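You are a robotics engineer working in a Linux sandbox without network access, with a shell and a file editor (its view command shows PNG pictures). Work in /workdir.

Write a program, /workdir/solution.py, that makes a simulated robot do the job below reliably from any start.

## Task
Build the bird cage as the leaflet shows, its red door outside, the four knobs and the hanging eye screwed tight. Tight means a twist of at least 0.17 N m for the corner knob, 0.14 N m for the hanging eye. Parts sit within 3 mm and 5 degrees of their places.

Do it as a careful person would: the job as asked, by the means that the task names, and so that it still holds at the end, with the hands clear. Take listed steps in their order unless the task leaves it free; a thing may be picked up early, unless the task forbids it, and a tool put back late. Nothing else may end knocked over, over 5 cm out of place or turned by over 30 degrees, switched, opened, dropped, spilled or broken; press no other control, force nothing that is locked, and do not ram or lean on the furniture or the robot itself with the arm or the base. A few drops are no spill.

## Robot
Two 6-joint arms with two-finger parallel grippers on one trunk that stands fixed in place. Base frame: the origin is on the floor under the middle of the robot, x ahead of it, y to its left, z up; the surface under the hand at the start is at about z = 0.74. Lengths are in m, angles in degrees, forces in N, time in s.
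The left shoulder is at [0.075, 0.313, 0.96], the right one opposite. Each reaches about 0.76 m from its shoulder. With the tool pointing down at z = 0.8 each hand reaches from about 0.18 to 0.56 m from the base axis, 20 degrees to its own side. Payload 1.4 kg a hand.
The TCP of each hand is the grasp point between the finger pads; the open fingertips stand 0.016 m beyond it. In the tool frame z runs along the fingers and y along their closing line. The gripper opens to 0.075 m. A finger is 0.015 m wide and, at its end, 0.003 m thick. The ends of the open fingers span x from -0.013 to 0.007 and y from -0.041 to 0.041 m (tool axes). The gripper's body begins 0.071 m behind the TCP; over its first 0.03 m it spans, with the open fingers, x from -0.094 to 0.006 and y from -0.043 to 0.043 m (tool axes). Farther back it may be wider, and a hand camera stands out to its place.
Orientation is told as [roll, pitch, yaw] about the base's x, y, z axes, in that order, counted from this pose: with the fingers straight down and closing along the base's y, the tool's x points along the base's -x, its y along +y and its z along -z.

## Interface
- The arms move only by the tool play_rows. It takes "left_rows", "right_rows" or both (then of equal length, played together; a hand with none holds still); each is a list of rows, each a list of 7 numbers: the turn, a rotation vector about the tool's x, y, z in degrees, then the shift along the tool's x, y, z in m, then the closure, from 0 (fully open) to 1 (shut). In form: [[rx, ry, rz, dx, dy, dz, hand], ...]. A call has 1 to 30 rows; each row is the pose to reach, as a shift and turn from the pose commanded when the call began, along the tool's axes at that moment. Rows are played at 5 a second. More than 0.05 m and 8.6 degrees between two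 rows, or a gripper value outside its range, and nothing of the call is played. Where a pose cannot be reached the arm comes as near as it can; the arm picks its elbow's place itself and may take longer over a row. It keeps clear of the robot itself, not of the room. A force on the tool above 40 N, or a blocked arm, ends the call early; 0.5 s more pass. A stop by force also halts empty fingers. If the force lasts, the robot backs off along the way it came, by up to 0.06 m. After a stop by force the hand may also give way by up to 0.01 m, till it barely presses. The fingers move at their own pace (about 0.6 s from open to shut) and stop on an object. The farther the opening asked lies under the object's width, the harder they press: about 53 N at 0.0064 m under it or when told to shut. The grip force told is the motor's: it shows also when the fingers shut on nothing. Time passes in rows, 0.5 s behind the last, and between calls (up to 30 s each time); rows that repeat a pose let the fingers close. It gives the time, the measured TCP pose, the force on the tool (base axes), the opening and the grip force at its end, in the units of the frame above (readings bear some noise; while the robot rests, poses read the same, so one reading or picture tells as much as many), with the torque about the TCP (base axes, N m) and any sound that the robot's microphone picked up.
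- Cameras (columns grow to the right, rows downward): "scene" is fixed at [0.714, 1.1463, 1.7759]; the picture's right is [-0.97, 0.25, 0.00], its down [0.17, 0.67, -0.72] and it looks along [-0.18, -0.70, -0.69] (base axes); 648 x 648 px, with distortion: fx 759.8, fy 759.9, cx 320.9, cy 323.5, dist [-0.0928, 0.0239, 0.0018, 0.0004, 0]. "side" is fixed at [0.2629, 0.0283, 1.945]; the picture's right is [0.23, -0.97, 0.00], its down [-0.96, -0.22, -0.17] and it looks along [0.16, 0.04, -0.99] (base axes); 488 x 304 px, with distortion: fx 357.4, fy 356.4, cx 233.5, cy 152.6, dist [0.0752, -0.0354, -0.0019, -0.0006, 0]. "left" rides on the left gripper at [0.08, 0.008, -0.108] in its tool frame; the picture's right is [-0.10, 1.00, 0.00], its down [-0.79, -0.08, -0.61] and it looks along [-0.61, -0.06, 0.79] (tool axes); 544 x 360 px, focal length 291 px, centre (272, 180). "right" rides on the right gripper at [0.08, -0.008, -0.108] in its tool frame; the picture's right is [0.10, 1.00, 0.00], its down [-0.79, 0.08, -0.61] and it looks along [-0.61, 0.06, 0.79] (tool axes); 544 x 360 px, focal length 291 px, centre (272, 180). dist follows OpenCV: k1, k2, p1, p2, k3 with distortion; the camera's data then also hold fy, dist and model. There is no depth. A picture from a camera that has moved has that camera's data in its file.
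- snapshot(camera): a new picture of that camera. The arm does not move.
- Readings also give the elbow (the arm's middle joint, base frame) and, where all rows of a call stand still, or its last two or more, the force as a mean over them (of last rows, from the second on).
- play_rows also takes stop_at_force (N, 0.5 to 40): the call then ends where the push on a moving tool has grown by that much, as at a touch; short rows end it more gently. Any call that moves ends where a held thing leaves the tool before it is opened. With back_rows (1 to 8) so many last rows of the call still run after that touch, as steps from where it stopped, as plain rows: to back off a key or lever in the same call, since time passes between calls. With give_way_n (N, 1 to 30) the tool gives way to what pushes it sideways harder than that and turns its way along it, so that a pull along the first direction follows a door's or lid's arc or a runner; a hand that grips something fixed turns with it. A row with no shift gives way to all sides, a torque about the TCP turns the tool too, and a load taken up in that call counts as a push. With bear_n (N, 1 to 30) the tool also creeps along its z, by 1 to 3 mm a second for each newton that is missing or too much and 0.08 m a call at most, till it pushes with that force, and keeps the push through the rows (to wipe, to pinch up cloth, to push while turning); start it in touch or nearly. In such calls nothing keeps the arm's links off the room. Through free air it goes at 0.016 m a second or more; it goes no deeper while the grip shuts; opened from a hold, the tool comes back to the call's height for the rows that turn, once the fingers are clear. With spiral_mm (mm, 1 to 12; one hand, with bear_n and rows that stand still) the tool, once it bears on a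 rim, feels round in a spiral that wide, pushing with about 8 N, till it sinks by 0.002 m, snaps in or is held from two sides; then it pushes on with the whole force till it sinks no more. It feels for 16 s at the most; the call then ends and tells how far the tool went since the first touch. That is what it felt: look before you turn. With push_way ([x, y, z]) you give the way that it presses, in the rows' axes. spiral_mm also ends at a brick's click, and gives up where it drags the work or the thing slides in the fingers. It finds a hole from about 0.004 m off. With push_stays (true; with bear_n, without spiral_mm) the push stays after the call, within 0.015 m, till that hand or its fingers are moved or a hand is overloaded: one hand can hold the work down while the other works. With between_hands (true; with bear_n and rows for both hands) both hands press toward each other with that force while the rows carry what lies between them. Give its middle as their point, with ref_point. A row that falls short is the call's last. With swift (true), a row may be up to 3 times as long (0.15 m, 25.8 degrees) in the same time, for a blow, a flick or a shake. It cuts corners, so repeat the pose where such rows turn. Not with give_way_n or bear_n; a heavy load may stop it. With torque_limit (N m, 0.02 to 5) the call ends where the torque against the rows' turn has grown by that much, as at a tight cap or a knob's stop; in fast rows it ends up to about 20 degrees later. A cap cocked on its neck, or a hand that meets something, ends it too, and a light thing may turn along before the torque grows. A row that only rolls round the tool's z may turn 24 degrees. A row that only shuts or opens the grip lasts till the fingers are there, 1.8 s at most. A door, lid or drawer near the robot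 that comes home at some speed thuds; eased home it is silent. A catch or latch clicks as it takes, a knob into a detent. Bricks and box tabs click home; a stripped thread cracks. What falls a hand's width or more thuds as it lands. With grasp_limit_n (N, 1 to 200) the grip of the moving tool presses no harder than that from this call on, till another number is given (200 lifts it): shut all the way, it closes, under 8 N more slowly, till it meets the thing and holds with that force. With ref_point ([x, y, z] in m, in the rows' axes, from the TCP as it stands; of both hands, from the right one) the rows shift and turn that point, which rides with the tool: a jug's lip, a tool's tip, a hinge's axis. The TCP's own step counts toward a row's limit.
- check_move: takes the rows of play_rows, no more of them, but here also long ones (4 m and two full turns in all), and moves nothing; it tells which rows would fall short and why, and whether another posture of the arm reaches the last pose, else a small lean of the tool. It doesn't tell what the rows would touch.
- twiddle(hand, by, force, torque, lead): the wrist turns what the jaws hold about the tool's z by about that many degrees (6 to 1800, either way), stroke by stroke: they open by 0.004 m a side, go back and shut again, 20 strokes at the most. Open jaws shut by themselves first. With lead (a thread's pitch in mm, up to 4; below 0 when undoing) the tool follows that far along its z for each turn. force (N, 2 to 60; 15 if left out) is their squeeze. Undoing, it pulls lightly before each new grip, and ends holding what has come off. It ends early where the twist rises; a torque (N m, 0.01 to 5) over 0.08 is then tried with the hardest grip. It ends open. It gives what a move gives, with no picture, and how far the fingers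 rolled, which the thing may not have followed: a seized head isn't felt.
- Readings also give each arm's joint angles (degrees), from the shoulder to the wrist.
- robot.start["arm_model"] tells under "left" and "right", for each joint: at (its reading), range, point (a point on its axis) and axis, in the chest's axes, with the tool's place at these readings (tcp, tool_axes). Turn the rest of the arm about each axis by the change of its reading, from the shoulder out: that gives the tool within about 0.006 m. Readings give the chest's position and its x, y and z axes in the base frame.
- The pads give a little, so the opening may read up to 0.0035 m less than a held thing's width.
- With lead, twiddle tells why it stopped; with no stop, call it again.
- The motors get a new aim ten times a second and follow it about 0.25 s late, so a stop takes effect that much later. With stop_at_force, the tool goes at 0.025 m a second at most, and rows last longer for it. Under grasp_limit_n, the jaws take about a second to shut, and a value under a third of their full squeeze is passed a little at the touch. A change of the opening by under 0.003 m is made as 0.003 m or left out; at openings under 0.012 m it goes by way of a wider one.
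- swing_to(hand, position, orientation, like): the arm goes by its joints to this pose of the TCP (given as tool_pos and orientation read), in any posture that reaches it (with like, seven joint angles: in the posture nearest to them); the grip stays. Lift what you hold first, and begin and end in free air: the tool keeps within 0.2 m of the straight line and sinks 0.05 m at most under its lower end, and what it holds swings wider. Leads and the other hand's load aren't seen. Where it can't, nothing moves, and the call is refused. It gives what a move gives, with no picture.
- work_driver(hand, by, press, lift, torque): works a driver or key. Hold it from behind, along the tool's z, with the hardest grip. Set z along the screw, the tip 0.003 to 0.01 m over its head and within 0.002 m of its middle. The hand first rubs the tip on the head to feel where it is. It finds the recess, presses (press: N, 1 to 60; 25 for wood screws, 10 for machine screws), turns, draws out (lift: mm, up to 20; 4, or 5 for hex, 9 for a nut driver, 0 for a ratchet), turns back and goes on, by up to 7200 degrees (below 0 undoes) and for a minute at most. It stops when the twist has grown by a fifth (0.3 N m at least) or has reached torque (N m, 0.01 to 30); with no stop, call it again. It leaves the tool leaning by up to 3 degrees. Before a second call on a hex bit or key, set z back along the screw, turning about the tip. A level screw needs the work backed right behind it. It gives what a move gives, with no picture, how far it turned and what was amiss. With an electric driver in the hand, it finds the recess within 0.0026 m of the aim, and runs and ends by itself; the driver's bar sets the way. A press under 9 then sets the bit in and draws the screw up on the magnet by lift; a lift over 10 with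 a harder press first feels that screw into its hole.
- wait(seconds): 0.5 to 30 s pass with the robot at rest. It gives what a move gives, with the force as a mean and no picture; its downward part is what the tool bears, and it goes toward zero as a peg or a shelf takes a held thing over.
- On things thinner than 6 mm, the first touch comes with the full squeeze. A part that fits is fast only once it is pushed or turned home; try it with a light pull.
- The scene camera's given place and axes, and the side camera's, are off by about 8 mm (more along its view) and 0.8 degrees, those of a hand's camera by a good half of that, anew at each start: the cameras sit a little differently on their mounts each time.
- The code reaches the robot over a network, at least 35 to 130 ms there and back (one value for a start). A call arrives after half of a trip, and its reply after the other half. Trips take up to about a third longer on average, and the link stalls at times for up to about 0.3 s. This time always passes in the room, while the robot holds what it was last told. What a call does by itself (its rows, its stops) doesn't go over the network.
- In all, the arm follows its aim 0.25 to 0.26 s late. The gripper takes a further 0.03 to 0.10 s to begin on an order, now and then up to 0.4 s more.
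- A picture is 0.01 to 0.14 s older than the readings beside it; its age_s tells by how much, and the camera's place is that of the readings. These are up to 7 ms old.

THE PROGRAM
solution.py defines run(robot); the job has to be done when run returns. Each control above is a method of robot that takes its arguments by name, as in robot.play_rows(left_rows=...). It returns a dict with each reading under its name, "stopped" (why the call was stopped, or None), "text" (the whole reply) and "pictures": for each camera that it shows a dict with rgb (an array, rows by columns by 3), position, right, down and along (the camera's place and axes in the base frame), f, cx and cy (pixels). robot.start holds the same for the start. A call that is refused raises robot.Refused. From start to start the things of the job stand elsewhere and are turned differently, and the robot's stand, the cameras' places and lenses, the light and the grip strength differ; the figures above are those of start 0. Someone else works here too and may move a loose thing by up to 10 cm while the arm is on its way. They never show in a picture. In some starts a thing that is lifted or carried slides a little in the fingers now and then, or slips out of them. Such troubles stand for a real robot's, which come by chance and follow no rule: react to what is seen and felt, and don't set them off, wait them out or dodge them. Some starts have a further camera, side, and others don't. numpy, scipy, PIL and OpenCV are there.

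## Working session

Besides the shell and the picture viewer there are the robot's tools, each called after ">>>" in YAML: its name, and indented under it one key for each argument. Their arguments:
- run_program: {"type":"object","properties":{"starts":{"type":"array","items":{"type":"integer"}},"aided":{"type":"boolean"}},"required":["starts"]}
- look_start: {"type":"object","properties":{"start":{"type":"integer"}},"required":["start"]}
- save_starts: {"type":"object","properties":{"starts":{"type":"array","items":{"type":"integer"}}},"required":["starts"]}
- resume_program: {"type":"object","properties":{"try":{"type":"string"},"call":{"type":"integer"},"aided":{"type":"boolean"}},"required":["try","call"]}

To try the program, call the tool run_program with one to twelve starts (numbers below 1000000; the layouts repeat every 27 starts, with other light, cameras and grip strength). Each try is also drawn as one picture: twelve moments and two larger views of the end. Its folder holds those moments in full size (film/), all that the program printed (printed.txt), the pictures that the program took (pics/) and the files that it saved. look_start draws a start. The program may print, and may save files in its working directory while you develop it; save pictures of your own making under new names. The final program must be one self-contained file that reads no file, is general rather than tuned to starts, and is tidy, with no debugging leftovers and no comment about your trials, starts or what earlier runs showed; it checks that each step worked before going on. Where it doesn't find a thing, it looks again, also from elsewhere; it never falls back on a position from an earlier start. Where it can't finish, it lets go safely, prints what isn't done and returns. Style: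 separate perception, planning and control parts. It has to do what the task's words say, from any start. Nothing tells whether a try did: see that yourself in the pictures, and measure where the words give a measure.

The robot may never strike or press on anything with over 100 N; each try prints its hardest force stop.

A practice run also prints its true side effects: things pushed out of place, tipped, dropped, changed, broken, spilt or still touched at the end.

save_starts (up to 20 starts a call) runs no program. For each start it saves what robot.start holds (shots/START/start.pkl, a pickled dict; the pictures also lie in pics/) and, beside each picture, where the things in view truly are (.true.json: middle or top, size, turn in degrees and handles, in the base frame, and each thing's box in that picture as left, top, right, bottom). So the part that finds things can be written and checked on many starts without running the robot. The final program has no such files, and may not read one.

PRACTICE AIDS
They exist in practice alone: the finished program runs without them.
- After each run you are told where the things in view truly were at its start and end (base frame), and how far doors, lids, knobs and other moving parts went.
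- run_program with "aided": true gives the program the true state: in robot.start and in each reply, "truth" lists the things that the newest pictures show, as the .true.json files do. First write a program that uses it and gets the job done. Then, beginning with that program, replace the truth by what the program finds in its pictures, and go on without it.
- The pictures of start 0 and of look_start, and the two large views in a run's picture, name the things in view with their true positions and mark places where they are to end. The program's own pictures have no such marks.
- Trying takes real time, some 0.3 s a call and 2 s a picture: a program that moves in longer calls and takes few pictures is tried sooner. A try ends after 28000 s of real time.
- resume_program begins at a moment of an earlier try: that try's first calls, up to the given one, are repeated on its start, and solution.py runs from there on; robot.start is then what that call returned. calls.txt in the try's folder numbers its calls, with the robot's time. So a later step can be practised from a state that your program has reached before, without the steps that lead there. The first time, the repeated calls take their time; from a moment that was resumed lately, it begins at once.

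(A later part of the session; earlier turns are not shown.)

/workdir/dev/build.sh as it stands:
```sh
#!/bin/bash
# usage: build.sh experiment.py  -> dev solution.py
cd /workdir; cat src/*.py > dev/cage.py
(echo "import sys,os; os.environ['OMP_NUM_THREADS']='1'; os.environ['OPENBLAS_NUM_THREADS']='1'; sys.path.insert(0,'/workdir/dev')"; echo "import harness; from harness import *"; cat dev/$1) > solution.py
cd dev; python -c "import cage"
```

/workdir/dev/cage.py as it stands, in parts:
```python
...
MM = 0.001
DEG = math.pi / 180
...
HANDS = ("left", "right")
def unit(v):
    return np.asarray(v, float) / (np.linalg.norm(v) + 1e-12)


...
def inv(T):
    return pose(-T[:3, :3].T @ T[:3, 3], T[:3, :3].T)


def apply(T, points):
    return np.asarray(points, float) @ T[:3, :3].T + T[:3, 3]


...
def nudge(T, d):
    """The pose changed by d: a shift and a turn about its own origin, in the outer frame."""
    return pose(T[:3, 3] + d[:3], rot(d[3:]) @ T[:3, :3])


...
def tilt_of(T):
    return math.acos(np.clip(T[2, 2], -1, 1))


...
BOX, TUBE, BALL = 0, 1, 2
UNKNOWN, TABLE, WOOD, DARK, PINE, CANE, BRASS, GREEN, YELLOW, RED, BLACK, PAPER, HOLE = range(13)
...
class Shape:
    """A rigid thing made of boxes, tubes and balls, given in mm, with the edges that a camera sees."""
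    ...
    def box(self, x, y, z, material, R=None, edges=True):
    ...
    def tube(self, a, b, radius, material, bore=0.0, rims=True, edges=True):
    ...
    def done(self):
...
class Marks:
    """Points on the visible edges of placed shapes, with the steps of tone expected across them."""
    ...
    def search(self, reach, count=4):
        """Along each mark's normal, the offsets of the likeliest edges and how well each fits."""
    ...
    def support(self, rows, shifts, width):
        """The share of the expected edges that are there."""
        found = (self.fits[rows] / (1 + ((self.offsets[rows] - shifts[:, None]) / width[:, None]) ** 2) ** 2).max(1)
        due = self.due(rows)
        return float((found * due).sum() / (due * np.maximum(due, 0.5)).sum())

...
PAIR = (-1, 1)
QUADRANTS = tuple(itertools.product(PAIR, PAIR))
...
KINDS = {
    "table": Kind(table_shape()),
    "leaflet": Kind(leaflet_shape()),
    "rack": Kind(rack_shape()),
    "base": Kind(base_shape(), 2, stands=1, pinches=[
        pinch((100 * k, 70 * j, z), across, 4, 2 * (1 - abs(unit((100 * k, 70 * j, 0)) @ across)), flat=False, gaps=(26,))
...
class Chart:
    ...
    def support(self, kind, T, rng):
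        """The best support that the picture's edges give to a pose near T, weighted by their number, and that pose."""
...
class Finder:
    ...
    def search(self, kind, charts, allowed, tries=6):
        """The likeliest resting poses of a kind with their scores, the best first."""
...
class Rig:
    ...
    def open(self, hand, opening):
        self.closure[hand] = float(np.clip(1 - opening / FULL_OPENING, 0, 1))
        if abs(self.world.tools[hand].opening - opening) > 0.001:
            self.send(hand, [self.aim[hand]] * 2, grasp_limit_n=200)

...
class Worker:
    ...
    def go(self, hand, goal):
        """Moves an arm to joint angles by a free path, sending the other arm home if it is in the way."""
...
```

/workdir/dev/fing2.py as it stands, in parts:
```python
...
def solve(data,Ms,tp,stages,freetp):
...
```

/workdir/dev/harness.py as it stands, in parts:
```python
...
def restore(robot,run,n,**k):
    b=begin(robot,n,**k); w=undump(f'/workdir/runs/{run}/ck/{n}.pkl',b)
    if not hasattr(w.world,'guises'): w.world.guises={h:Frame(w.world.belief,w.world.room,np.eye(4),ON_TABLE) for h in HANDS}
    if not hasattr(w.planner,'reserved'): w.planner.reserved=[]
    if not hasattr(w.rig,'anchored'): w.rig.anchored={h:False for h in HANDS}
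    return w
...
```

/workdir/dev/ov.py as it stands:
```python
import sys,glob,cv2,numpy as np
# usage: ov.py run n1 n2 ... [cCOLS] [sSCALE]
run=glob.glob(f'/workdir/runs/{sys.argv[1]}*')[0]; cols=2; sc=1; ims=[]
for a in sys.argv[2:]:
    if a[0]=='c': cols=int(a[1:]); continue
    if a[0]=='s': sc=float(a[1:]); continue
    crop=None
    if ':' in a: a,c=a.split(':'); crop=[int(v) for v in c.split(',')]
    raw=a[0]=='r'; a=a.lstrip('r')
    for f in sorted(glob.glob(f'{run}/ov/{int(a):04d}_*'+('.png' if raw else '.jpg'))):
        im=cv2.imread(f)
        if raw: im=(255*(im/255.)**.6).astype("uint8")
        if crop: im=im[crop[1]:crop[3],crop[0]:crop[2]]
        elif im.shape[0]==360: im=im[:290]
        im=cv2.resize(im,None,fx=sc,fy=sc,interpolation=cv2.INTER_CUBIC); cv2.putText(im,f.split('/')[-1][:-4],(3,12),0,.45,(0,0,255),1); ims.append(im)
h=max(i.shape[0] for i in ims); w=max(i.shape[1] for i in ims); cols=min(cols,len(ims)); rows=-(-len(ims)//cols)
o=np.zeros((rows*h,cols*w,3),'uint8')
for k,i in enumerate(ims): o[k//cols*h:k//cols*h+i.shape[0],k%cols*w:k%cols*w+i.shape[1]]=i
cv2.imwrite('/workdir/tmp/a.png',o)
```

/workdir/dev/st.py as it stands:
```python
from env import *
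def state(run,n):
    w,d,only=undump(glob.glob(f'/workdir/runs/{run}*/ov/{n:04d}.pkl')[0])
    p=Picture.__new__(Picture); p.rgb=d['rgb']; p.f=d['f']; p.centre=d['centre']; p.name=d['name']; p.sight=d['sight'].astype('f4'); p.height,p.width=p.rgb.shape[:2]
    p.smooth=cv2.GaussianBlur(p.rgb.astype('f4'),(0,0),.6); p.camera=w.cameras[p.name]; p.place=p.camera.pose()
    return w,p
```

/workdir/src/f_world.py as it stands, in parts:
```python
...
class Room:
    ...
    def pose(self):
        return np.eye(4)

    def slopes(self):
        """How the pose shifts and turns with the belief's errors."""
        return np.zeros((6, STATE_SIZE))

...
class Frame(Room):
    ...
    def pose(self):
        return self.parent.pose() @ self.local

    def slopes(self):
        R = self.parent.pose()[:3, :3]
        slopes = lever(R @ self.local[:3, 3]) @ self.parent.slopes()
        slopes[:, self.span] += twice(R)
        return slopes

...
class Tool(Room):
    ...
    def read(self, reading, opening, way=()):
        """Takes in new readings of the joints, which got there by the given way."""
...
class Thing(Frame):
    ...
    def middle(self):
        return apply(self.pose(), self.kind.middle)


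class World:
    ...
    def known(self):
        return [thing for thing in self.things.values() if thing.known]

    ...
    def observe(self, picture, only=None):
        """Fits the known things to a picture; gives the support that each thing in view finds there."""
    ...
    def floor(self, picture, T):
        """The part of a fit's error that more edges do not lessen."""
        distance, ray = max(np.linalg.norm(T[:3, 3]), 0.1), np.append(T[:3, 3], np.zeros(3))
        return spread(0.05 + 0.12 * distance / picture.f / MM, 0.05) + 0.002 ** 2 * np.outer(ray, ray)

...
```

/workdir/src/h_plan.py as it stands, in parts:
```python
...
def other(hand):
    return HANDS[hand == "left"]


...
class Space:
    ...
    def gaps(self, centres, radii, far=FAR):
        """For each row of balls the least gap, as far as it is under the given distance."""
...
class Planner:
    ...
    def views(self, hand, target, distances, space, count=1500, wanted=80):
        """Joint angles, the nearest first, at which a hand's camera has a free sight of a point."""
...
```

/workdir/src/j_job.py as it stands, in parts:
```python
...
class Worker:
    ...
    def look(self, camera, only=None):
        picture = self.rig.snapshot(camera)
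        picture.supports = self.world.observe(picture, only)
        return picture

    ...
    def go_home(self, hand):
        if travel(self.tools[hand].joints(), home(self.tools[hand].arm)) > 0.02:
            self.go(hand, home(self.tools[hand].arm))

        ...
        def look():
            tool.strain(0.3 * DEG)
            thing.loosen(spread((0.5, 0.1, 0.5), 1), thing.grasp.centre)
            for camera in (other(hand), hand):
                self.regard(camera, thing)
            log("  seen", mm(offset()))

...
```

```bash
cd /workdir; dev/L 020 150 | head -130
```

```text
[240] route post 1 1.1 r[0,0,125]p60>seat
[249] at [0.8 0.0 -0.4 | -0.1 -0.1 -0.1] -1.2
[251] hold 0.27 [0.0 -0.7 -0.7 | -3.0 0.1 -2.2]
[253] hold 0.47 [-1.4 -0.2 1.2 | 0.6 -0.7 0.2]
[254] hover [1.6 2.0 182.6 | 0.5 -0.6 -0.1]
[254] views 46 [0.51 0.53 0.53 0.55 0.56 0.57 0.59 0.59]
[256]     left 0.4 ERR [-0.9 -0.1  0.3] tilt e1.5 t2 yaw e-0.2 t-3 true [-96.3  72.5 276. ]
[257]     right 0.47 ERR [-0.8 -0.3  0.8] tilt e1.5 t2 yaw e-0.2 t-3 true [-96.3  72.5 276. ]
[257]   doubt 0.53
[257]   seen [4.5 3.5 182.8 | 1.0 -1.2 -0.2]
[258] down [0.2 0.4 177.0 | -0.1 -0.1 -0.2]
[259]     left 0.34 ERR [ 0.  -0.7  0.6] tilt e0.5 t0 yaw e-0.3 t-3 true [-100.2   71.2  271. ]
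[260]     right 0.48 ERR [ 0.3 -1.   0.8] tilt e0.2 t0 yaw e-0.4 t-3 true [-100.2   71.2  271. ]
[260]   seen [0.2 -0.1 177.8 | -0.2 -0.1 -0.4]
[262] bottom [0.4 -0.1 1.3 | -0.2 0.0 -0.3] [-1.3, -0.5, 2.9]
[263]     left 0.48 ERR [-0.2  0.1  1. ] tilt e0.4 t0 yaw e-0.3 t-3 true [-100.1   70.2   95. ]
[264]     right 0.45 ERR [-0.3  0.3  0.6] tilt e0.2 t0 yaw e-0.3 t-3 true [-100.1   70.2   95. ]
[264]   seen [-0.5 0.2 1.6 | -0.2 0.1 -0.3]
[268]   left [-0.7 0.5 1.5 | 0.1 0.0 -0.1] ERR [-0.6  0.1  0.5] tilt e0.1 t0 yaw e-0.1 t-3 true [-100.1   70.2   95. ]
[268] CHECKPOINT post 1 554s 31r
[268] route post 2 0.8 l[0,0,145]p45>seat
[275] at [0.6 0.2 -0.0 | 0.1 0.2 -0.0] -0.9
[277] hold 0.42 [0.9 -0.2 -2.9 | 0.1 1.2 -0.1]
[279] hold 0.74 [3.4 0.1 -3.7 | -0.0 2.1 0.0]
[280] hover [3.2 -0.9 183.3 | -0.5 -0.7 -0.1]
[280] views 23 [0.58 0.58 0.61 0.62 0.62 0.62 0.63 0.64]
[283]     right 0.41 ERR [-0.8  0.3  1.4] tilt e2.4 t3 yaw e0.0 t0 true [-100.3  -70.2  276. ]
[284]     left 0.74 ERR [-0.8  0.3  1.8] tilt e2.4 t3 yaw e-0.1 t0 true [-100.3  -70.2  276. ]
[284]   doubt 0.53
[284]   seen [-4.5 -0.1 183.9 | -0.2 2.4 -0.1]
[285] down [0.6 0.3 173.0 | -0.0 -0.2 0.0]
[286]     right 0.39 ERR [-0.5  0.1  0.7] tilt e0.1 t0 yaw e-0.3 t0 true [-99.4 -70.1 266. ]
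[287]     left 0.71 ERR [-0.4  0.3  1.6] tilt e0.1 t0 yaw e-0.3 t0 true [-99.4 -70.1 266. ]
[287]   seen [0.3 0.2 173.6 | -0.0 -0.1 -0.3]
[289] bottom [-0.1 0.3 1.8 | 0.2 0.1 -0.0] [0.0, 0.0, 2.8]
[290]     right -1 ERR [-0.6 -0.9  0.8] tilt e0.2 t0 yaw e-0.0 t0 true [-99.4 -69.1  95. ]
[291]     left 0.69 ERR [-1.  -0.3  1.2] tilt e0.3 t0 yaw e-0.0 t0 true [-99.4 -69.1  95. ]
[291]   seen [-0.6 0.9 2.2 | 0.2 0.1 -0.0]
[295]   left [-0.9 0.7 1.6 | 0.0 0.1 -0.1] ERR [-0.3 -0.2  0.6] tilt e0.1 t0 yaw e-0.1 t0 true [-100.4  -69.2   95. ]
[295] CHECKPOINT post 2 602s 61r
[295] route post 3 0.8 l[0,0,125]p45>seat
[302] at [0.9 0.1 -0.3 | -0.1 -0.0 -0.1] -1.2
[304] hold 0.41 [-1.1 -1.0 0.0 | -1.0 -0.2 -1.7]
[306] hold 0.52 [-0.2 0.1 0.1 | -0.3 -0.0 -0.2]
[307] hover [2.0 -2.8 183.5 | -0.7 -0.5 0.0]
[307] views 103 [0.55 0.57 0.57 0.58 0.58 0.59 0.59 0.59]
[309]     right 0.29 ERR [ 0.1 -0.4  0.4] tilt e1.1 t1 yaw e-1.2 t-3 true [101.5  68.2 277. ]
[310]     left 0.52 ERR [ 0.  -0.3  0.9] tilt e1.0 t1 yaw e-1.1 t-3 true [101.5  68.2 277. ]
[310]   doubt 0.51
[310]   seen [2.5 -3.1 183.9 | -0.7 -0.7 -1.1]
[311] down [1.0 -0.1 175.4 | -0.1 -0.3 -0.3]
[312]     right 0.28 ERR [ 0.5 -1.  -0.3] tilt e0.0 t0 yaw e-2.6 t-2 true [100.3  70.2 269. ]
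[313]     left 0.51 ERR [ 0.4 -0.8  0.8] tilt e0.0 t0 yaw e-1.7 t-2 true [100.3  70.2 269. ]
[313]   seen [0.7 -0.5 175.8 | 0.0 -0.0 -1.7]
[315] bottom [0.6 0.3 1.3 | 0.0 -0.1 -0.1] [0.1, 1.2, 4.3]
[316]     right 0.18 ERR [-0.1  0.3  0.4] tilt e0.4 t0 yaw e0.2 t0 true [100.3  70.2  95. ]
[317]     left 0.49 ERR [-0.2  0.3  0.5] tilt e0.4 t0 yaw e0.4 t0 true [100.3  70.2  95. ]
[317]   seen [0.6 0.3 1.5 | -0.1 -0.3 0.4]
[321]   left [0.6 -0.2 1.2 | 0.0 -0.3 1.2] ERR [-0.1 -0.4  0.2] tilt e0.3 t0 yaw e1.2 t0 true [100.3  70.2  95. ]
[321] CHECKPOINT post 3 645s 87r
[321] route post 4 0.7 l[0,0,145]p45>seat
[328] at [0.4 -0.2 -0.3 | -0.1 0.4 0.1] -0.9
[330] hold 0.56 [-1.2 -0.6 0.6 | 0.1 -0.5 -0.2]
[332] hold 0.83 [-0.3 0.2 0.2 | -0.0 -0.1 0.1]
[333] hover [3.7 -0.8 186.3 | -0.1 -0.8 -0.1]
[333] views 41 [0.59 0.61 0.63 0.63 0.63 0.63 0.64 0.64]
[335]     right 0.46 ERR [-0.8 -0.1  0.1] tilt e1.6 t2 yaw e0.8 t0 true [104.2 -70.9 280. ]
[336]     left 0.85 ERR [-0.9  0.   0.1] tilt e1.6 t2 yaw e0.8 t0 true [104.2 -70.9 280. ]
[336]   doubt 0.52
[336]   seen [5.6 -1.1 186.1 | -0.2 -1.6 0.8]
[337] down [0.5 -0.2 175.1 | 0.2 0.1 -0.0]
[338]     right 0.47 ERR [-0.6 -0.5 -0.1] tilt e0.3 t0 yaw e0.5 t0 true [101.1 -70.1 269. ]
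[339]     left 0.75 ERR [-0.7 -0.2  0. ] tilt e0.2 t0 yaw e0.4 t0 true [101.1 -70.1 269. ]
[339]   seen [0.4 -0.1 175.0 | 0.2 0.0 0.4]
[341] bottom [-0.2 -0.1 1.1 | -0.2 0.3 0.0] [-1.0, 0.7, 4.7]
[342]     right 0.33 ERR [ 0.1 -0.1  0. ] tilt e0.4 t0 yaw e0.7 t-1 true [100.1 -70.2  95. ]
[343]     left 0.73 ERR [ 0.1 -0.4  0. ] tilt e0.3 t0 yaw e0.5 t-1 true [100.1 -70.2  95. ]
[343]   seen [0.1 -0.9 1.0 | -0.2 0.1 0.5]
[347]   left [0.3 -0.7 1.3 | -0.1 -0.2 0.4] ERR [-0.2 -0.5  0.3] tilt e0.2 t0 yaw e0.4 t-1 true [100.1 -70.2  95. ]
[347] CHECKPOINT post 4 688s 113r
```

```bash
cd /workdir; cat > dev/x5.py <<'E'
def shots(w,hand,point,dist,n,tag,mind=-1):
    space=w.planner.space(arm=other(hand))
    q,cams=w.planner.views(hand,point,dist,space,6000,400)
    if not len(q): log('no views',tag); return
    sight=w.planner.space(arm=other(hand))
    ok=[i for i in range(len(q)) if sight.gaps(np.linspace(cams[i,:3,3],point+.05*unit(cams[i,:3,3]-point),12)[None],np.zeros(12))[0]>.004]
    q,cams=q[ok],cams[ok]; d=cams[:,:3,2]; ch=[int(np.argmin(d[:,2]))]
    while len(ch)<min(n,len(q)): ch.append(int(np.argmin((d@d[ch].T).max(1))))
    for i in ch:
        try: w.go(hand,q[i]); w.look(hand); log(tag,d[i])
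        except Trouble as t: log(t)
def run(robot):
    w=restore(robot,'020_start12',347,states=True)
    try:
        T=w.things
        for n,t in T.items(): log(n,t.known,t.middle()*1000,round(tilt_of(t.pose())/DEG))
        w.go_home('right')
        shots(w,'left',apply(T['doorway'].pose(),(0,-.008,.06)),(.12,.2),5,'doorway')
        shots(w,'left',T['door'].middle(),(.11,.17),5,'door')
        shots(w,'left',apply(T['base'].pose(),(.1,-.07,.175)),(.10,.14),4,'posttop')
        shots(w,'left',apply(T['short 1'].pose(),(0,0,.11)),(.12,.2),3,'short')
        w.go_home('left')
        shots(w,'right',apply(T['roof'].pose(),(0,0,.04)),(.14,.22),5,'roof')
        for n in ('knob 1','knob 2','knob 3','knob 4','eye'):
            h='left' if T[n].middle()[1]>0 else 'right'
            w.go_home(other(h)); shots(w,h,T[n].middle(),(.1,.15),4 if n in('eye','knob 1') else 2,n)
    except Exception: log(traceback.format_exc())
E
dev/build.sh x5.py
```

```text
(no output)
```

>>> resume_program:
  try: "020_start12"
  call: 347

```text
start 12: the program ran to its end; ended at 788 s after 29 calls; force stops 0; side effects: none; picture: runs/021_start12/film.png
truly, at the start (base frame, m): cage base middle [0.512, 0.052, 0.838], turned 167.0 degrees; cage floor insert middle [0.317, -0.303, 0.753], turned -80.0 degrees; short cage panel middle [0.4, 0.33, 0.823], turned -90.0 degrees; short cage panel middle [0.46, 0.33, 0.823], turned -90.0 degrees; doorway cage panel middle [0.515, 0.33, 0.823], turned -90.0 degrees; long cage panel middle [0.58, 0.33, 0.823], turned -90.0 degrees; cage door middle [0.378, 0.211, 0.75], turned 161.0 degrees; corner post middle [0.33, 0.415, 0.828], turned -90.0 degrees; corner post middle [0.33, 0.358, 0.828], turned -90.0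 degrees; corner post middle [0.33, 0.301, 0.828], turned -90.0 degrees; corner post middle [0.33, 0.244, 0.828], turned -90.0 degrees; perch middle [0.38, 0.478, 0.787], turned -90.0 degrees; seed cup middle [0.497, -0.413, 0.755], turned 175.0 degrees; perch middle [0.46, 0.478, 0.787], turned -90.0 degrees; seed cup middle [0.443, -0.418, 0.755], turned -24.0 degrees; cage roof middle [0.542, -0.224, 0.771], turned -76.0 degrees
truly, at the end (base frame, m): cage base middle [0.384, 0.018, 0.838], turned 176.0 degrees; cage floor insert middle [0.383, 0.018, 0.768], turned -4.0 degrees; short cage panel middle [0.4, 0.33, 0.823], turned -90.0 degrees; short cage panel middle [0.46, 0.33, 0.823], turned -90.0 degrees; doorway cage panel middle [0.515, 0.33, 0.823], turned -90.0 degrees; long cage panel middle [0.58, 0.33, 0.823], turned -90.0 degrees; cage door middle [0.378, 0.211, 0.75], turned 161.0 degrees; corner post middle [0.289, 0.095, 0.835], turned -95.0 degrees; corner post middle [0.279, -0.045, 0.835], turned 176.0 degrees; corner post middle [0.489, 0.08, 0.835], turned -94.0 degrees; corner post middle [0.479, -0.059, 0.835], turned -97.0 degrees; perch middle [0.413, 0.038, 0.798], turned 86.0 degrees; seed cup middle [0.441, -0.017, 0.774], turned -157.0 degrees; perch middle [0.354, -0.002, 0.798], turned 86.0 degrees; seed cup middle [0.326, 0.053, 0.774], turned 65.0 degrees; cage roof middle [0.542, -0.224, 0.771], turned -76.0 degrees
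```

```bash
cd /workdir; dev/L 021 100 | tail -52 | paste - - | cut -c1-130
```

```text
[347] table True [581.63  65.52 727.35] 0	[347] leaflet True [781.05  23.41 873.02] 0
[347] rack True [446.98 368.5  763.82] 0	[347] base True [380.26  17.92 837.76] 0
[347] tray True [380.    18.34 768.97] 0	[347] cup 1 True [437.86 -16.88 774.01] 1
[347] cup 2 True [321.75  53.69 773.54] 2	[347] perch 1 True [409.05  37.97 798.31] 1
[347] perch 2 True [351.64  -1.77 798.54] 2	[347] post 1 True [475.61 -59.29 835.11] 0
[347] post 2 True [485.55  80.41 835.04] 0	[347] post 3 True [275.34 -44.71 834.91] 0
[347] post 4 True [285.58  95.5  835.24] 0	[347] short 1 True [397.28 330.62 823.3 ] 0
[347] short 2 True [457.42 330.5  823.37] 0	[347] long True [577.7  330.45 823.1 ] 0
[347] doorway True [512.68 330.22 823.06] 0	[347] door True [375.06 211.64 749.53] 61
[347] roof True [ 537.67 -224.73  771.57] 0	[347] knob 1 True [277.85 216.95 753.64] 82
[347] knob 2 True [652.69 217.29 752.65] 89	[347] knob 3 True [287.21 160.23 751.52] 90
[347] knob 4 True [262.74 369.02 751.42] 81	[347] eye True [ 310.13 -105.19  747.27] 101
[349] no views doorway	[349] no views door
[349] no views posttop	[351] short [ 0.07  0.03 -1.  ]
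[353] short [ 0.57 -0.14 -0.81]	[357] short [ 0.21 -0.35 -0.91]
[362] roof [ 0.   -0.03 -1.  ]	[366] roof [ 0.54  0.24 -0.81]
[370] roof [-0.05  0.41 -0.91]	[372] roof [-0.32  0.14 -0.94]
[374] roof [ 0.44 -0.08 -0.9 ]	[376] no views knob 1
[376] no views knob 2	[376] no views knob 3
[376] no views knob 4	[376] no views eye
```

```bash
cd /workdir/dev; python ov.py 021 s1.5 c2 r351:60,0,500,290 r353:60,0,500,290 r362:60,0,500,290 r366:60,0,500,290
```

```text
(no output)
```

View /workdir/tmp/a.png

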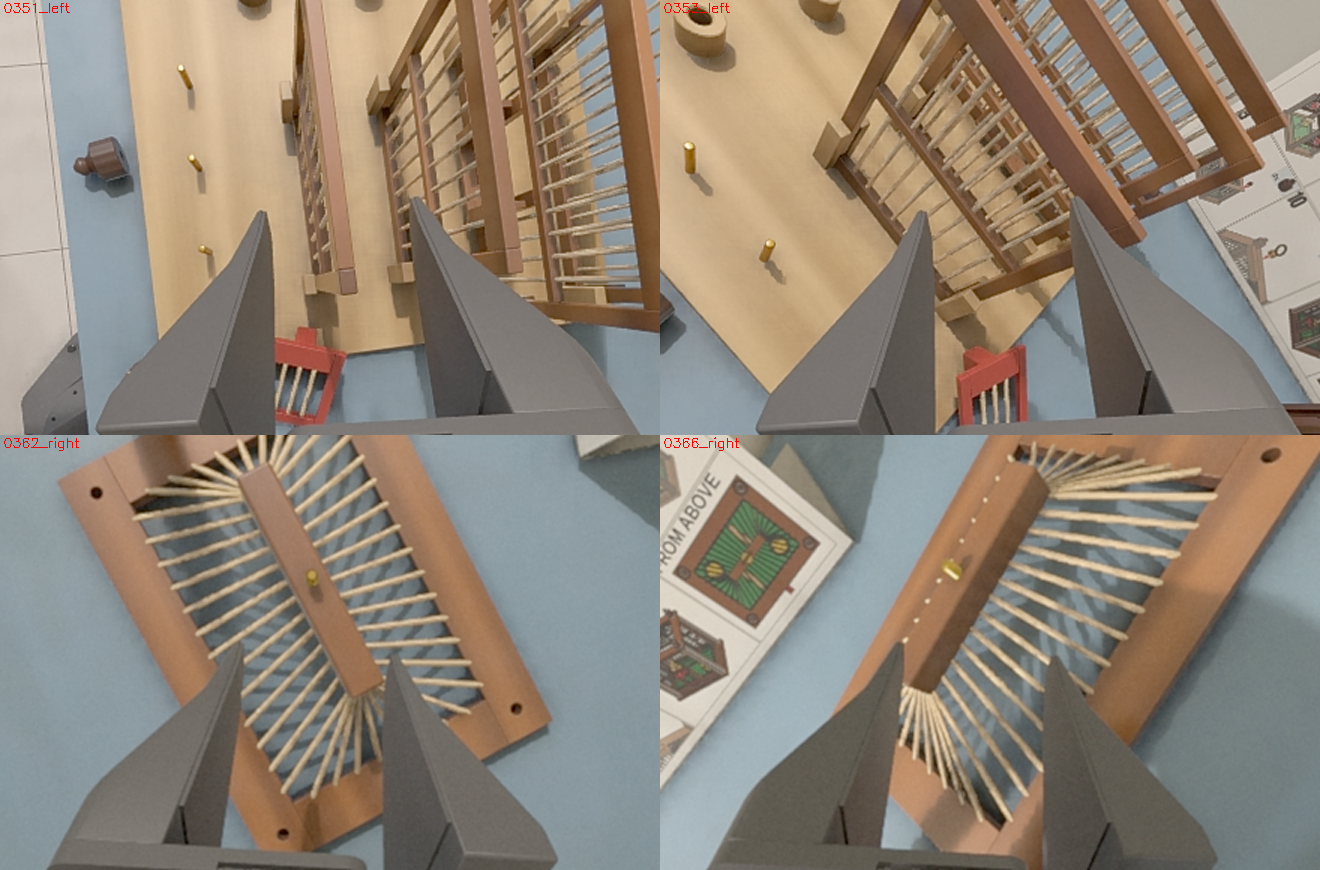

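```bash
cd /workdir; python - <<'E'
p='dev/x5.py'; s=open(p).read()
a=s.index("        for n,t in T.items()"); b=s.index("    except Exception")
s=s[:a]+'''        w.go_home('right'); D=(.16,.23)
        shots(w,'left',apply(T['doorway'].pose(),(0,-.008,.13)),(.17,.26),5,'doorway')
        shots(w,'left',T['door'].middle(),D,5,'door')
        shots(w,'left',apply(T['base'].pose(),(.1,-.07,.175)),D,4,'posttop')
        shots(w,'left',apply(T['base'].pose(),(0,-.07,.02)),D,4,'rim')
        shots(w,'left',T['knob 4'].middle(),D,5,'knob')
        shots(w,'left',T['knob 2'].middle(),D,2,'knob')
        w.go_home('left')
        shots(w,'right',apply(T['base'].pose(),(0,.07,.02)),D,4,'rim')
        shots(w,'right',T['eye'].middle(),D,5,'eye')
'''+s[b:]
open(p,'w').write(s)
E
dev/build.sh x5.py
cat > dev/cal2.py <<'E'
from st import *
def shapes(P):
    g=type('P',(),P); o={}
    s=Shape(g.b_bev).box((-115,115),(-85,85),(0,g.b_h),WOOD)
    for k in PAIR: s.box((-g.b_ex,g.b_ex),(g.b_yi*k,g.b_yo*k),(g.b_h,g.b_rim),WOOD).box((g.b_xi*k,g.b_xo*k),(-g.b_ey,g.b_ey),(g.b_h,g.b_rim),WOOD)
    for k,j in QUADRANTS: s.tube((100*k,70*j,g.b_h),(100*k,70*j,196),g.b_rod,BRASS,rims=False)
    o['base']=s
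    s=Shape(g.t_bev).box((-g.t_x+g.t_w,g.t_x-g.t_w),(-g.t_y+g.t_w,g.t_y-g.t_w),(0,g.t_f),GREEN)
    for k in PAIR:
        s.box((-g.t_x,g.t_x),((g.t_y-g.t_w)*k,g.t_y*k),(0,g.t_h),GREEN).box(((g.t_x-g.t_w)*k,g.t_x*k),(-g.t_y+g.t_w,g.t_y-g.t_w),(0,g.t_h),GREEN)
        s.tube((g.t_px*k,g.t_py*k,g.t_f),(g.t_px*k,g.t_py*k,26),g.t_pr,GREEN,g.t_pb)
        s.tube((g.t_cx*k,-g.t_cy*k,g.t_f),(g.t_cx*k,-g.t_cy*k,g.t_ch),g.t_cr,GREEN,g.t_cb)
    o['tray']=s
    s=Shape(g.p_bev).box((-g.p_c,g.p_c),(-g.p_c,g.p_c),(0,160),DARK)
    for k,j in QUADRANTS: s.box((g.p_g*k,10*k),(g.p_g*j,10*j),(0,160),DARK)
    o['post']=s
    def panel(half,bars,gate=0):
        s,inner=Shape(g.w_bev),half-g.w_st
        for k in PAIR: s.box((inner*k,half*k),(-3,3),(0,g.w_h),WOOD)
        for z in ((0,g.w_z1),(g.w_z2,g.w_z3),(g.w_z4,g.w_h)): s.box((-inner,inner),(-g.w_t,g.w_t),z,WOOD)
        for x in (np.arange(bars)-(bars-1)/2)*g.w_sp: s.tube((x,0,g.w_z3 if abs(x)<gate else g.w_z1),(x,0,g.w_z4),g.w_r,CANE,rims=False,edges=g.BARS)
        return s
    o['short']=panel(g.w_s,8); o['long']=panel(g.w_l,13); s=panel(g.w_l,13,30)
    for k in PAIR:
        s.box((21*k,32*k),(-3,3),(g.w_z1,g.w_z2),WOOD,edges=False); s.box((22*k,32*k),(-13,-3),(0,62),WOOD,edges=False)
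    o['doorway']=s
    s=Shape(g.r_bev).box((-g.r_l,g.r_l),(-g.r_w,g.r_w),(g.r_z0,g.r_z1),WOOD).tube((0,0,g.r_z1),(0,0,63),g.r_s,BRASS,rims=False)
    for k in PAIR:
        s.box((-115,115),(g.r_yi*k,85*k),(0,g.r_h),WOOD).box((g.r_xi*k,115*k),(-g.r_yi,g.r_yi),(0,g.r_h),WOOD)
        for sh in np.linspace(-1,1,13): s.tube((81*sh,60*k,7),(48*sh,6*k,38),1.4,CANE,rims=False,edges=False)
        for sh in np.linspace(-1,1,8): s.tube((90*k,48*sh,7),(50*k,5*sh,38),1.4,CANE,rims=False,edges=False)
    for k,j in QUADRANTS: s.tube((100*k,70*j,g.r_h),(100*k,70*j,g.r_h+.05),g.r_hole,HOLE)
    o['roof']=s
    o['cup']=Shape().tube((0,0,0),(0,0,30),16,YELLOW,g.c_b).tube((0,0,0),(0,0,2),g.c_b,YELLOW,edges=False)
    o['perch']=Shape().tube((0,0,0),(0,0,73),g.h_r,CANE).tube((-30,0,73),(30,0,73),6,CANE)
    return {k:v.done() for k,v in o.items()}
P0=dict(b_bev=1,b_h=15,b_ex=90,b_ey=60,b_yi=60,b_yo=80,b_xi=90,b_xo=110,b_rim=23,b_rod=2,
 t_bev=.3,t_x=89,t_y=59,t_w=3,t_f=3.8,t_h=15.6,t_px=28,t_py=22,t_pr=9.25,t_pb=6.4,t_cx=60,t_cy=31,t_ch=11.4,t_cr=19.7,t_cb=17.1,
 p_bev=1.3,p_c=6.6,p_g=3.7,w_bev=.5,w_st=8.2,w_h=151,w_z1=10.7,w_z2=74.6,w_z3=79.3,w_z4=137.9,w_t=3,w_sp=12.05,w_r=1.4,w_s=63,w_l=93,
 r_bev=.5,r_l=51.2,r_w=7.6,r_z0=36.7,r_z1=52.5,r_s=2.4,r_yi=58,r_xi=88,r_h=7.1,r_hole=3,c_b=14,h_r=4.8,BARS=True)
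def disp(s,s2,solid,loc,inset):
    R=s.R[solid]; u=np.einsum('nji,nj->ni',R,loc-s.centre[solid]); h,h2=s.half[solid],s2.half[solid]
    k=h2/h; tube=s.kind[solid]==TUBE; r=np.hypot(u[:,0],u[:,1])
    inner=tube&(s.bore[solid]>0)&(abs(r-s.bore[solid])<abs(r-h[:,0]))
    k[inner,:2]=(s2.bore[solid][inner]/s.bore[solid][inner])[:,None]
    d=s2.centre[solid]+np.einsum('nij,nj->ni',s2.R[solid],u*k)-loc
    return d+(inset*(s2.bevel/s.bevel-1) if s.bevel else 0)
def load(runs):
    S=[]
    for r in runs:
        for f in sorted(glob.glob(f'/workdir/runs/{r}*/ov/*.pkl')):
            w,p=state(r,int(f[-8:-4]))
            if p.name not in HANDS: continue
            if not hasattr(w,'guises'): continue
            sup=w.observe(p); th=w.known()
            S.append(dict(p=p,names=[t.name.split()[0] for t in th],T=[T for _,T in w.placed(p,th)],use=[i for i,t in enumerate(th) if sup.get(t,0)>.25],tag=(r,f[-8:-4])))
    return S
def fit(S,P,free,shapes,iters=3):
    for it in range(iters):
        K=shapes(P); dK=[shapes({**P,k:P[k]+.05}) for k in free]; n=len(free)
        H=np.eye(n)/3**2; b=np.zeros(n); sups=collections.defaultdict(list)
        for s in S:
            use=[i for i in s['use'] if s['names'][i] in K]
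            if not use: continue
            placed=[(K.get(nm,KINDS[nm].shape),T) for nm,T in zip(s['names'],s['T'])]
            M=Marks(s['p'],placed,use); M.search(3,3)
            for i in use:
                rows=np.flatnonzero(M.body==i); T=s['T'][i]; nm=s['names'][i]
                if len(rows)<25: continue
                sl=M.slopes(rows,T[:3,3]); loc=apply(inv(T),M.point[rows]); ins=M.inset[rows]@T[:3,:3]
                J=np.stack([((disp(K[nm],D[nm],M.solid[rows],loc,ins)@T[:3,:3].T)*sl[:,:3]).sum(1)/.05 for D in dK],1)
                A=np.column_stack([sl,M.outward[rows]]); pr=np.linalg.inv(np.diag(np.r_[[.003]*3,[.02]*3,.2]**2)); x=np.zeros(7)
                off,fits=M.offsets[rows],M.fits[rows]; ix=np.arange(len(rows)); scale=MM*291/M.point[rows,2]
                head=np.floor(np.arctan2(*M.normal[rows].T)*4/math.pi+.5).astype(int)%4; edge=np.unique(M.solid[rows]*4+head,return_inverse=True)[1]
                for wd in (1.6,1.1,.8,.8):
                    W=fits/(1+((off-(A@x)[:,None])/wd)**2)**2; k=W.argmax(1); W=W[ix,k]; r=off[ix,k]
                    t=W/(.15*wd**2+np.bincount(edge,W)[edge]*(.12**2+(.05*scale)**2))
                    N=A.T@(A*t[:,None])+pr; x=np.linalg.solve(N,A.T@(t*r))
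                C=A.T@(J*t[:,None]); H+=J.T@(J*t[:,None])-C.T@np.linalg.solve(N,C); b+=J.T@(t*(r-A@x))
                s['T'][i]=nudge(T,x[:6]); sups[nm].append(M.support(rows,A@x,1+.15*scale))
        d=np.linalg.solve(H,b)
        for k,v in zip(free,d): P[k]=max(P[k]+1.3*v,.05)
        print({k:(len(v),round(np.mean(v),3)) for k,v in sups.items()})
    sd=np.sqrt(np.diag(np.linalg.inv(H)))
    print('  '.join(f'{k}={P[k]:.2f}({e:.2f})' for k,e in zip(free,sd)))
    return P
if __name__=='__main__':
    S=load(sys.argv[1:]); P=dict(P0); fit(S,P,[k for k in P if k not in('BARS','w_s','w_l')],shapes,5)
E
```

```text
(no output)
```

>>> resume_program:
  try: "020_start12"
  call: 347

```text
start 12: the program ran to its end; ended at 949 s after 82 calls; force stops 0; side effects: none; picture: runs/022_start12/film.png
truly, at the start (base frame, m): cage base middle [0.512, 0.052, 0.838], turned 167.0 degrees; cage floor insert middle [0.317, -0.303, 0.753], turned -80.0 degrees; short cage panel middle [0.4, 0.33, 0.823], turned -90.0 degrees; short cage panel middle [0.46, 0.33, 0.823], turned -90.0 degrees; doorway cage panel middle [0.515, 0.33, 0.823], turned -90.0 degrees; long cage panel middle [0.58, 0.33, 0.823], turned -90.0 degrees; cage door middle [0.378, 0.211, 0.75], turned 161.0 degrees; corner post middle [0.33, 0.415, 0.828], turned -90.0 degrees; corner post middle [0.33, 0.358, 0.828], turned -90.0 degrees; corner post middle [0.33, 0.301, 0.828], turned -90.0 degrees; corner post middle [0.33, 0.244, 0.828], turned -90.0 degrees; perch middle [0.38, 0.478, 0.787], turned -90.0 degrees; seed cup middle [0.497, -0.413, 0.755], turned 175.0 degrees; perch middle [0.46, 0.478, 0.787], turned -90.0 degrees; seed cup middle [0.443, -0.418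, 0.755], turned -24.0 degrees; cage roof middle [0.542, -0.224, 0.771], turned -76.0 degrees
truly, at the end (base frame, m): cage base middle [0.384, 0.018, 0.838], turned 176.0 degrees; cage floor insert middle [0.383, 0.018, 0.768], turned -4.0 degrees; short cage panel middle [0.4, 0.33, 0.823], turned -90.0 degrees; short cage panel middle [0.46, 0.33, 0.823], turned -90.0 degrees; doorway cage panel middle [0.515, 0.33, 0.823], turned -90.0 degrees; long cage panel middle [0.58, 0.33, 0.823], turned -90.0 degrees; cage door middle [0.378, 0.211, 0.75], turned 161.0 degrees; corner post middle [0.289, 0.095, 0.835], turned -95.0 degrees; corner post middle [0.279, -0.045, 0.835], turned 176.0 degrees; corner post middle [0.489, 0.08, 0.835], turned -94.0 degrees; corner post middle [0.479, -0.059, 0.835], turned -97.0 degrees; perch middle [0.413, 0.038, 0.798], turned 86.0 degrees; seed cup middle [0.441, -0.017, 0.774], turned -157.0 degrees; perch middle [0.354, -0.002, 0.798], turned 86.0 degrees; seed cup middle [0.326, 0.053, 0.774], turned 65.0 degrees; cage roof middle [0.542, -0.224, 0.771], turned -76.0 degrees
```

```bash
cd /workdir/dev; ./L 022 100 | paste - - - | cut -c1-150; time python cal2.py 020 021 022 2>&1 | tail -7 | sed 's/np.float64//g'
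```

```text
[352] doorway [-0.    0.01 -1.  ]	[355] doorway [ 0.69  0.22 -0.69]	[359] doorway [ 0.   -0.57 -0.82]
[361] doorway [ 0.57 -0.34 -0.75]	[365] doorway [ 0.06  0.5  -0.87]	[369] door [-0.03  0.06 -1.  ]
[371] door [ 0.33  0.09 -0.94]	[374] door [ 0.1  -0.19 -0.98]	[377] door [ 0.17  0.09 -0.98]
[379] door [ 0.07  0.08 -0.99]	[381] posttop [ 0.01 -0.   -1.  ]	[383] posttop [-0.46 -0.57 -0.68]
[385] posttop [ 0.52 -0.44 -0.73]	[387] posttop [-0.   -0.51 -0.86]	[389] rim [ 0.13  0.08 -0.99]
[391] rim [ 0.05  0.2  -0.98]	[393] rim [ 0.21  0.03 -0.98]	[395] rim [ 0.12  0.15 -0.98]
[395] the left arm finds no free path	[395] the left arm finds no free path	[398] knob [ 0.24  0.45 -0.86]
[401] knob [-0.32 -0.43 -0.84]	[403] knob [-0.33 -0.11 -0.94]	[407] knob [ 0.04 -0.01 -1.  ]
[409] knob [-0.09 -0.2  -0.98]	[413] rim [ 0.02 -0.03 -1.  ]	[415] rim [-0.53  0.21 -0.82]
[417] rim [ 0.27  0.37 -0.89]	[419] rim [-0.3   0.04 -0.95]	[421] eye [ 0.    0.02 -1.  ]
[423] eye [ 0.43  0.27 -0.86]	[425] eye [-0.4   0.12 -0.91]	[427] eye [ 0.    0.43 -0.9 ]
[429] eye [ 0.34  0.01 -0.94]		
{'post': (135, (0.464)), 'short': (56, (0.333)), 'long': (41, (0.426)), 'doorway': (42, (0.348)), 'base': (54, (0.476)), 'tray': (35, (0.44)), 'cup': (46, (0.432)), 'perch': (63, (0.6)), 'roof': (38, (0.527))}
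{'post': (135, (0.471)), 'short': (56, (0.346)), 'long': (41, (0.438)), 'doorway': (42, (0.365)), 'base': (54, (0.496)), 'tray': (35, (0.456)), 'cup': (46, (0.428)), 'perch': (63, (0.608)), 'roof': (39, (0.524))}
{'post': (134, (0.471)), 'short': (56, (0.348)), 'long': (41, (0.437)), 'doorway': (42, (0.365)), 'base': (54, (0.509)), 'tray': (35, (0.462)), 'cup': (46, (0.433)), 'perch': (63, (0.609)), 'roof': (39, (0.527))}
{'post': (134, (0.47)), 'short': (56, (0.35)), 'long': (41, (0.441)), 'doorway': (42, (0.371)), 'base': (53, (0.509)), 'tray': (35, (0.459)), 'cup': (46, (0.423)), 'perch': (63, (0.609)), 'roof': (39, (0.527))}
{'post': (134, (0.47)), 'short': (56, (0.35)), 'long': (41, (0.44)), 'doorway': (42, (0.37)), 'base': (53, (0.514)), 'tray': (35, (0.462)), 'cup': (46, (0.421)), 'perch': (63, (0.608)), 'roof': (39, (0.529))}
b_bev=1.82(0.21)  b_h=12.04(0.16)  b_ex=89.80(0.07)  b_ey=59.65(0.13)  b_yi=60.01(0.09)  b_yo=80.40(0.06)  b_xi=87.51(0.65)  b_xo=110.07(0.09)  b_rim=20.77(0.18)  b_rod=2.08(0.03)  t_bev=0.44(0.27)  t_x=89.11(0.17)  t_y=59.07(0.12)  t_w=3.27(0.09)  t_f=4.81(0.26)  t_h=16.54(0.23)  t_px=27.91(0.10)  t_py=21.99(0.09)  t_pr=9.77(0.08)  t_pb=6.62(0.12)  t_cx=59.78(0.12)  t_cy=30.80(0.09)  t_ch=11.20(0.29)  t_cr=20.16(0.09)  t_cb=16.88(0.10)  p_bev=1.68(0.07)  p_c=6.78(0.07)  p_g=3.24(0.03)  w_bev=0.50(0.06)  w_st=8.31(0.04)  w_h=151.48(0.12)  w_z1=11.34(0.10)  w_z2=74.51(0.11)  w_z3=79.76(0.11)  w_z4=138.04(0.12)  w_t=3.10(0.02)  w_sp=12.06(0.00)  w_r=1.27(0.01)  r_bev=0.28(0.18)  r_l=51.30(0.09)  r_w=7.43(0.06)  r_z0=36.55(0.19)  r_z1=52.96(0.16)  r_s=2.07(0.13)  r_yi=58.04(0.09)  r_xi=87.90(0.09)  r_h=7.29(0.14)  r_hole=3.13(0.05)  c_b=13.66(0.09)  h_r=5.03(0.03)
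real	0m24.457s
user	0m23.762s
sys	0m0.594s
```

```bash
cd /workdir/dev; python ov.py 022 s1.4 c2 r381:60,0,500,290 r385:60,0,500,290 r415:60,0,500,290 r355:60,0,500,290
```

```text
(no output)
```

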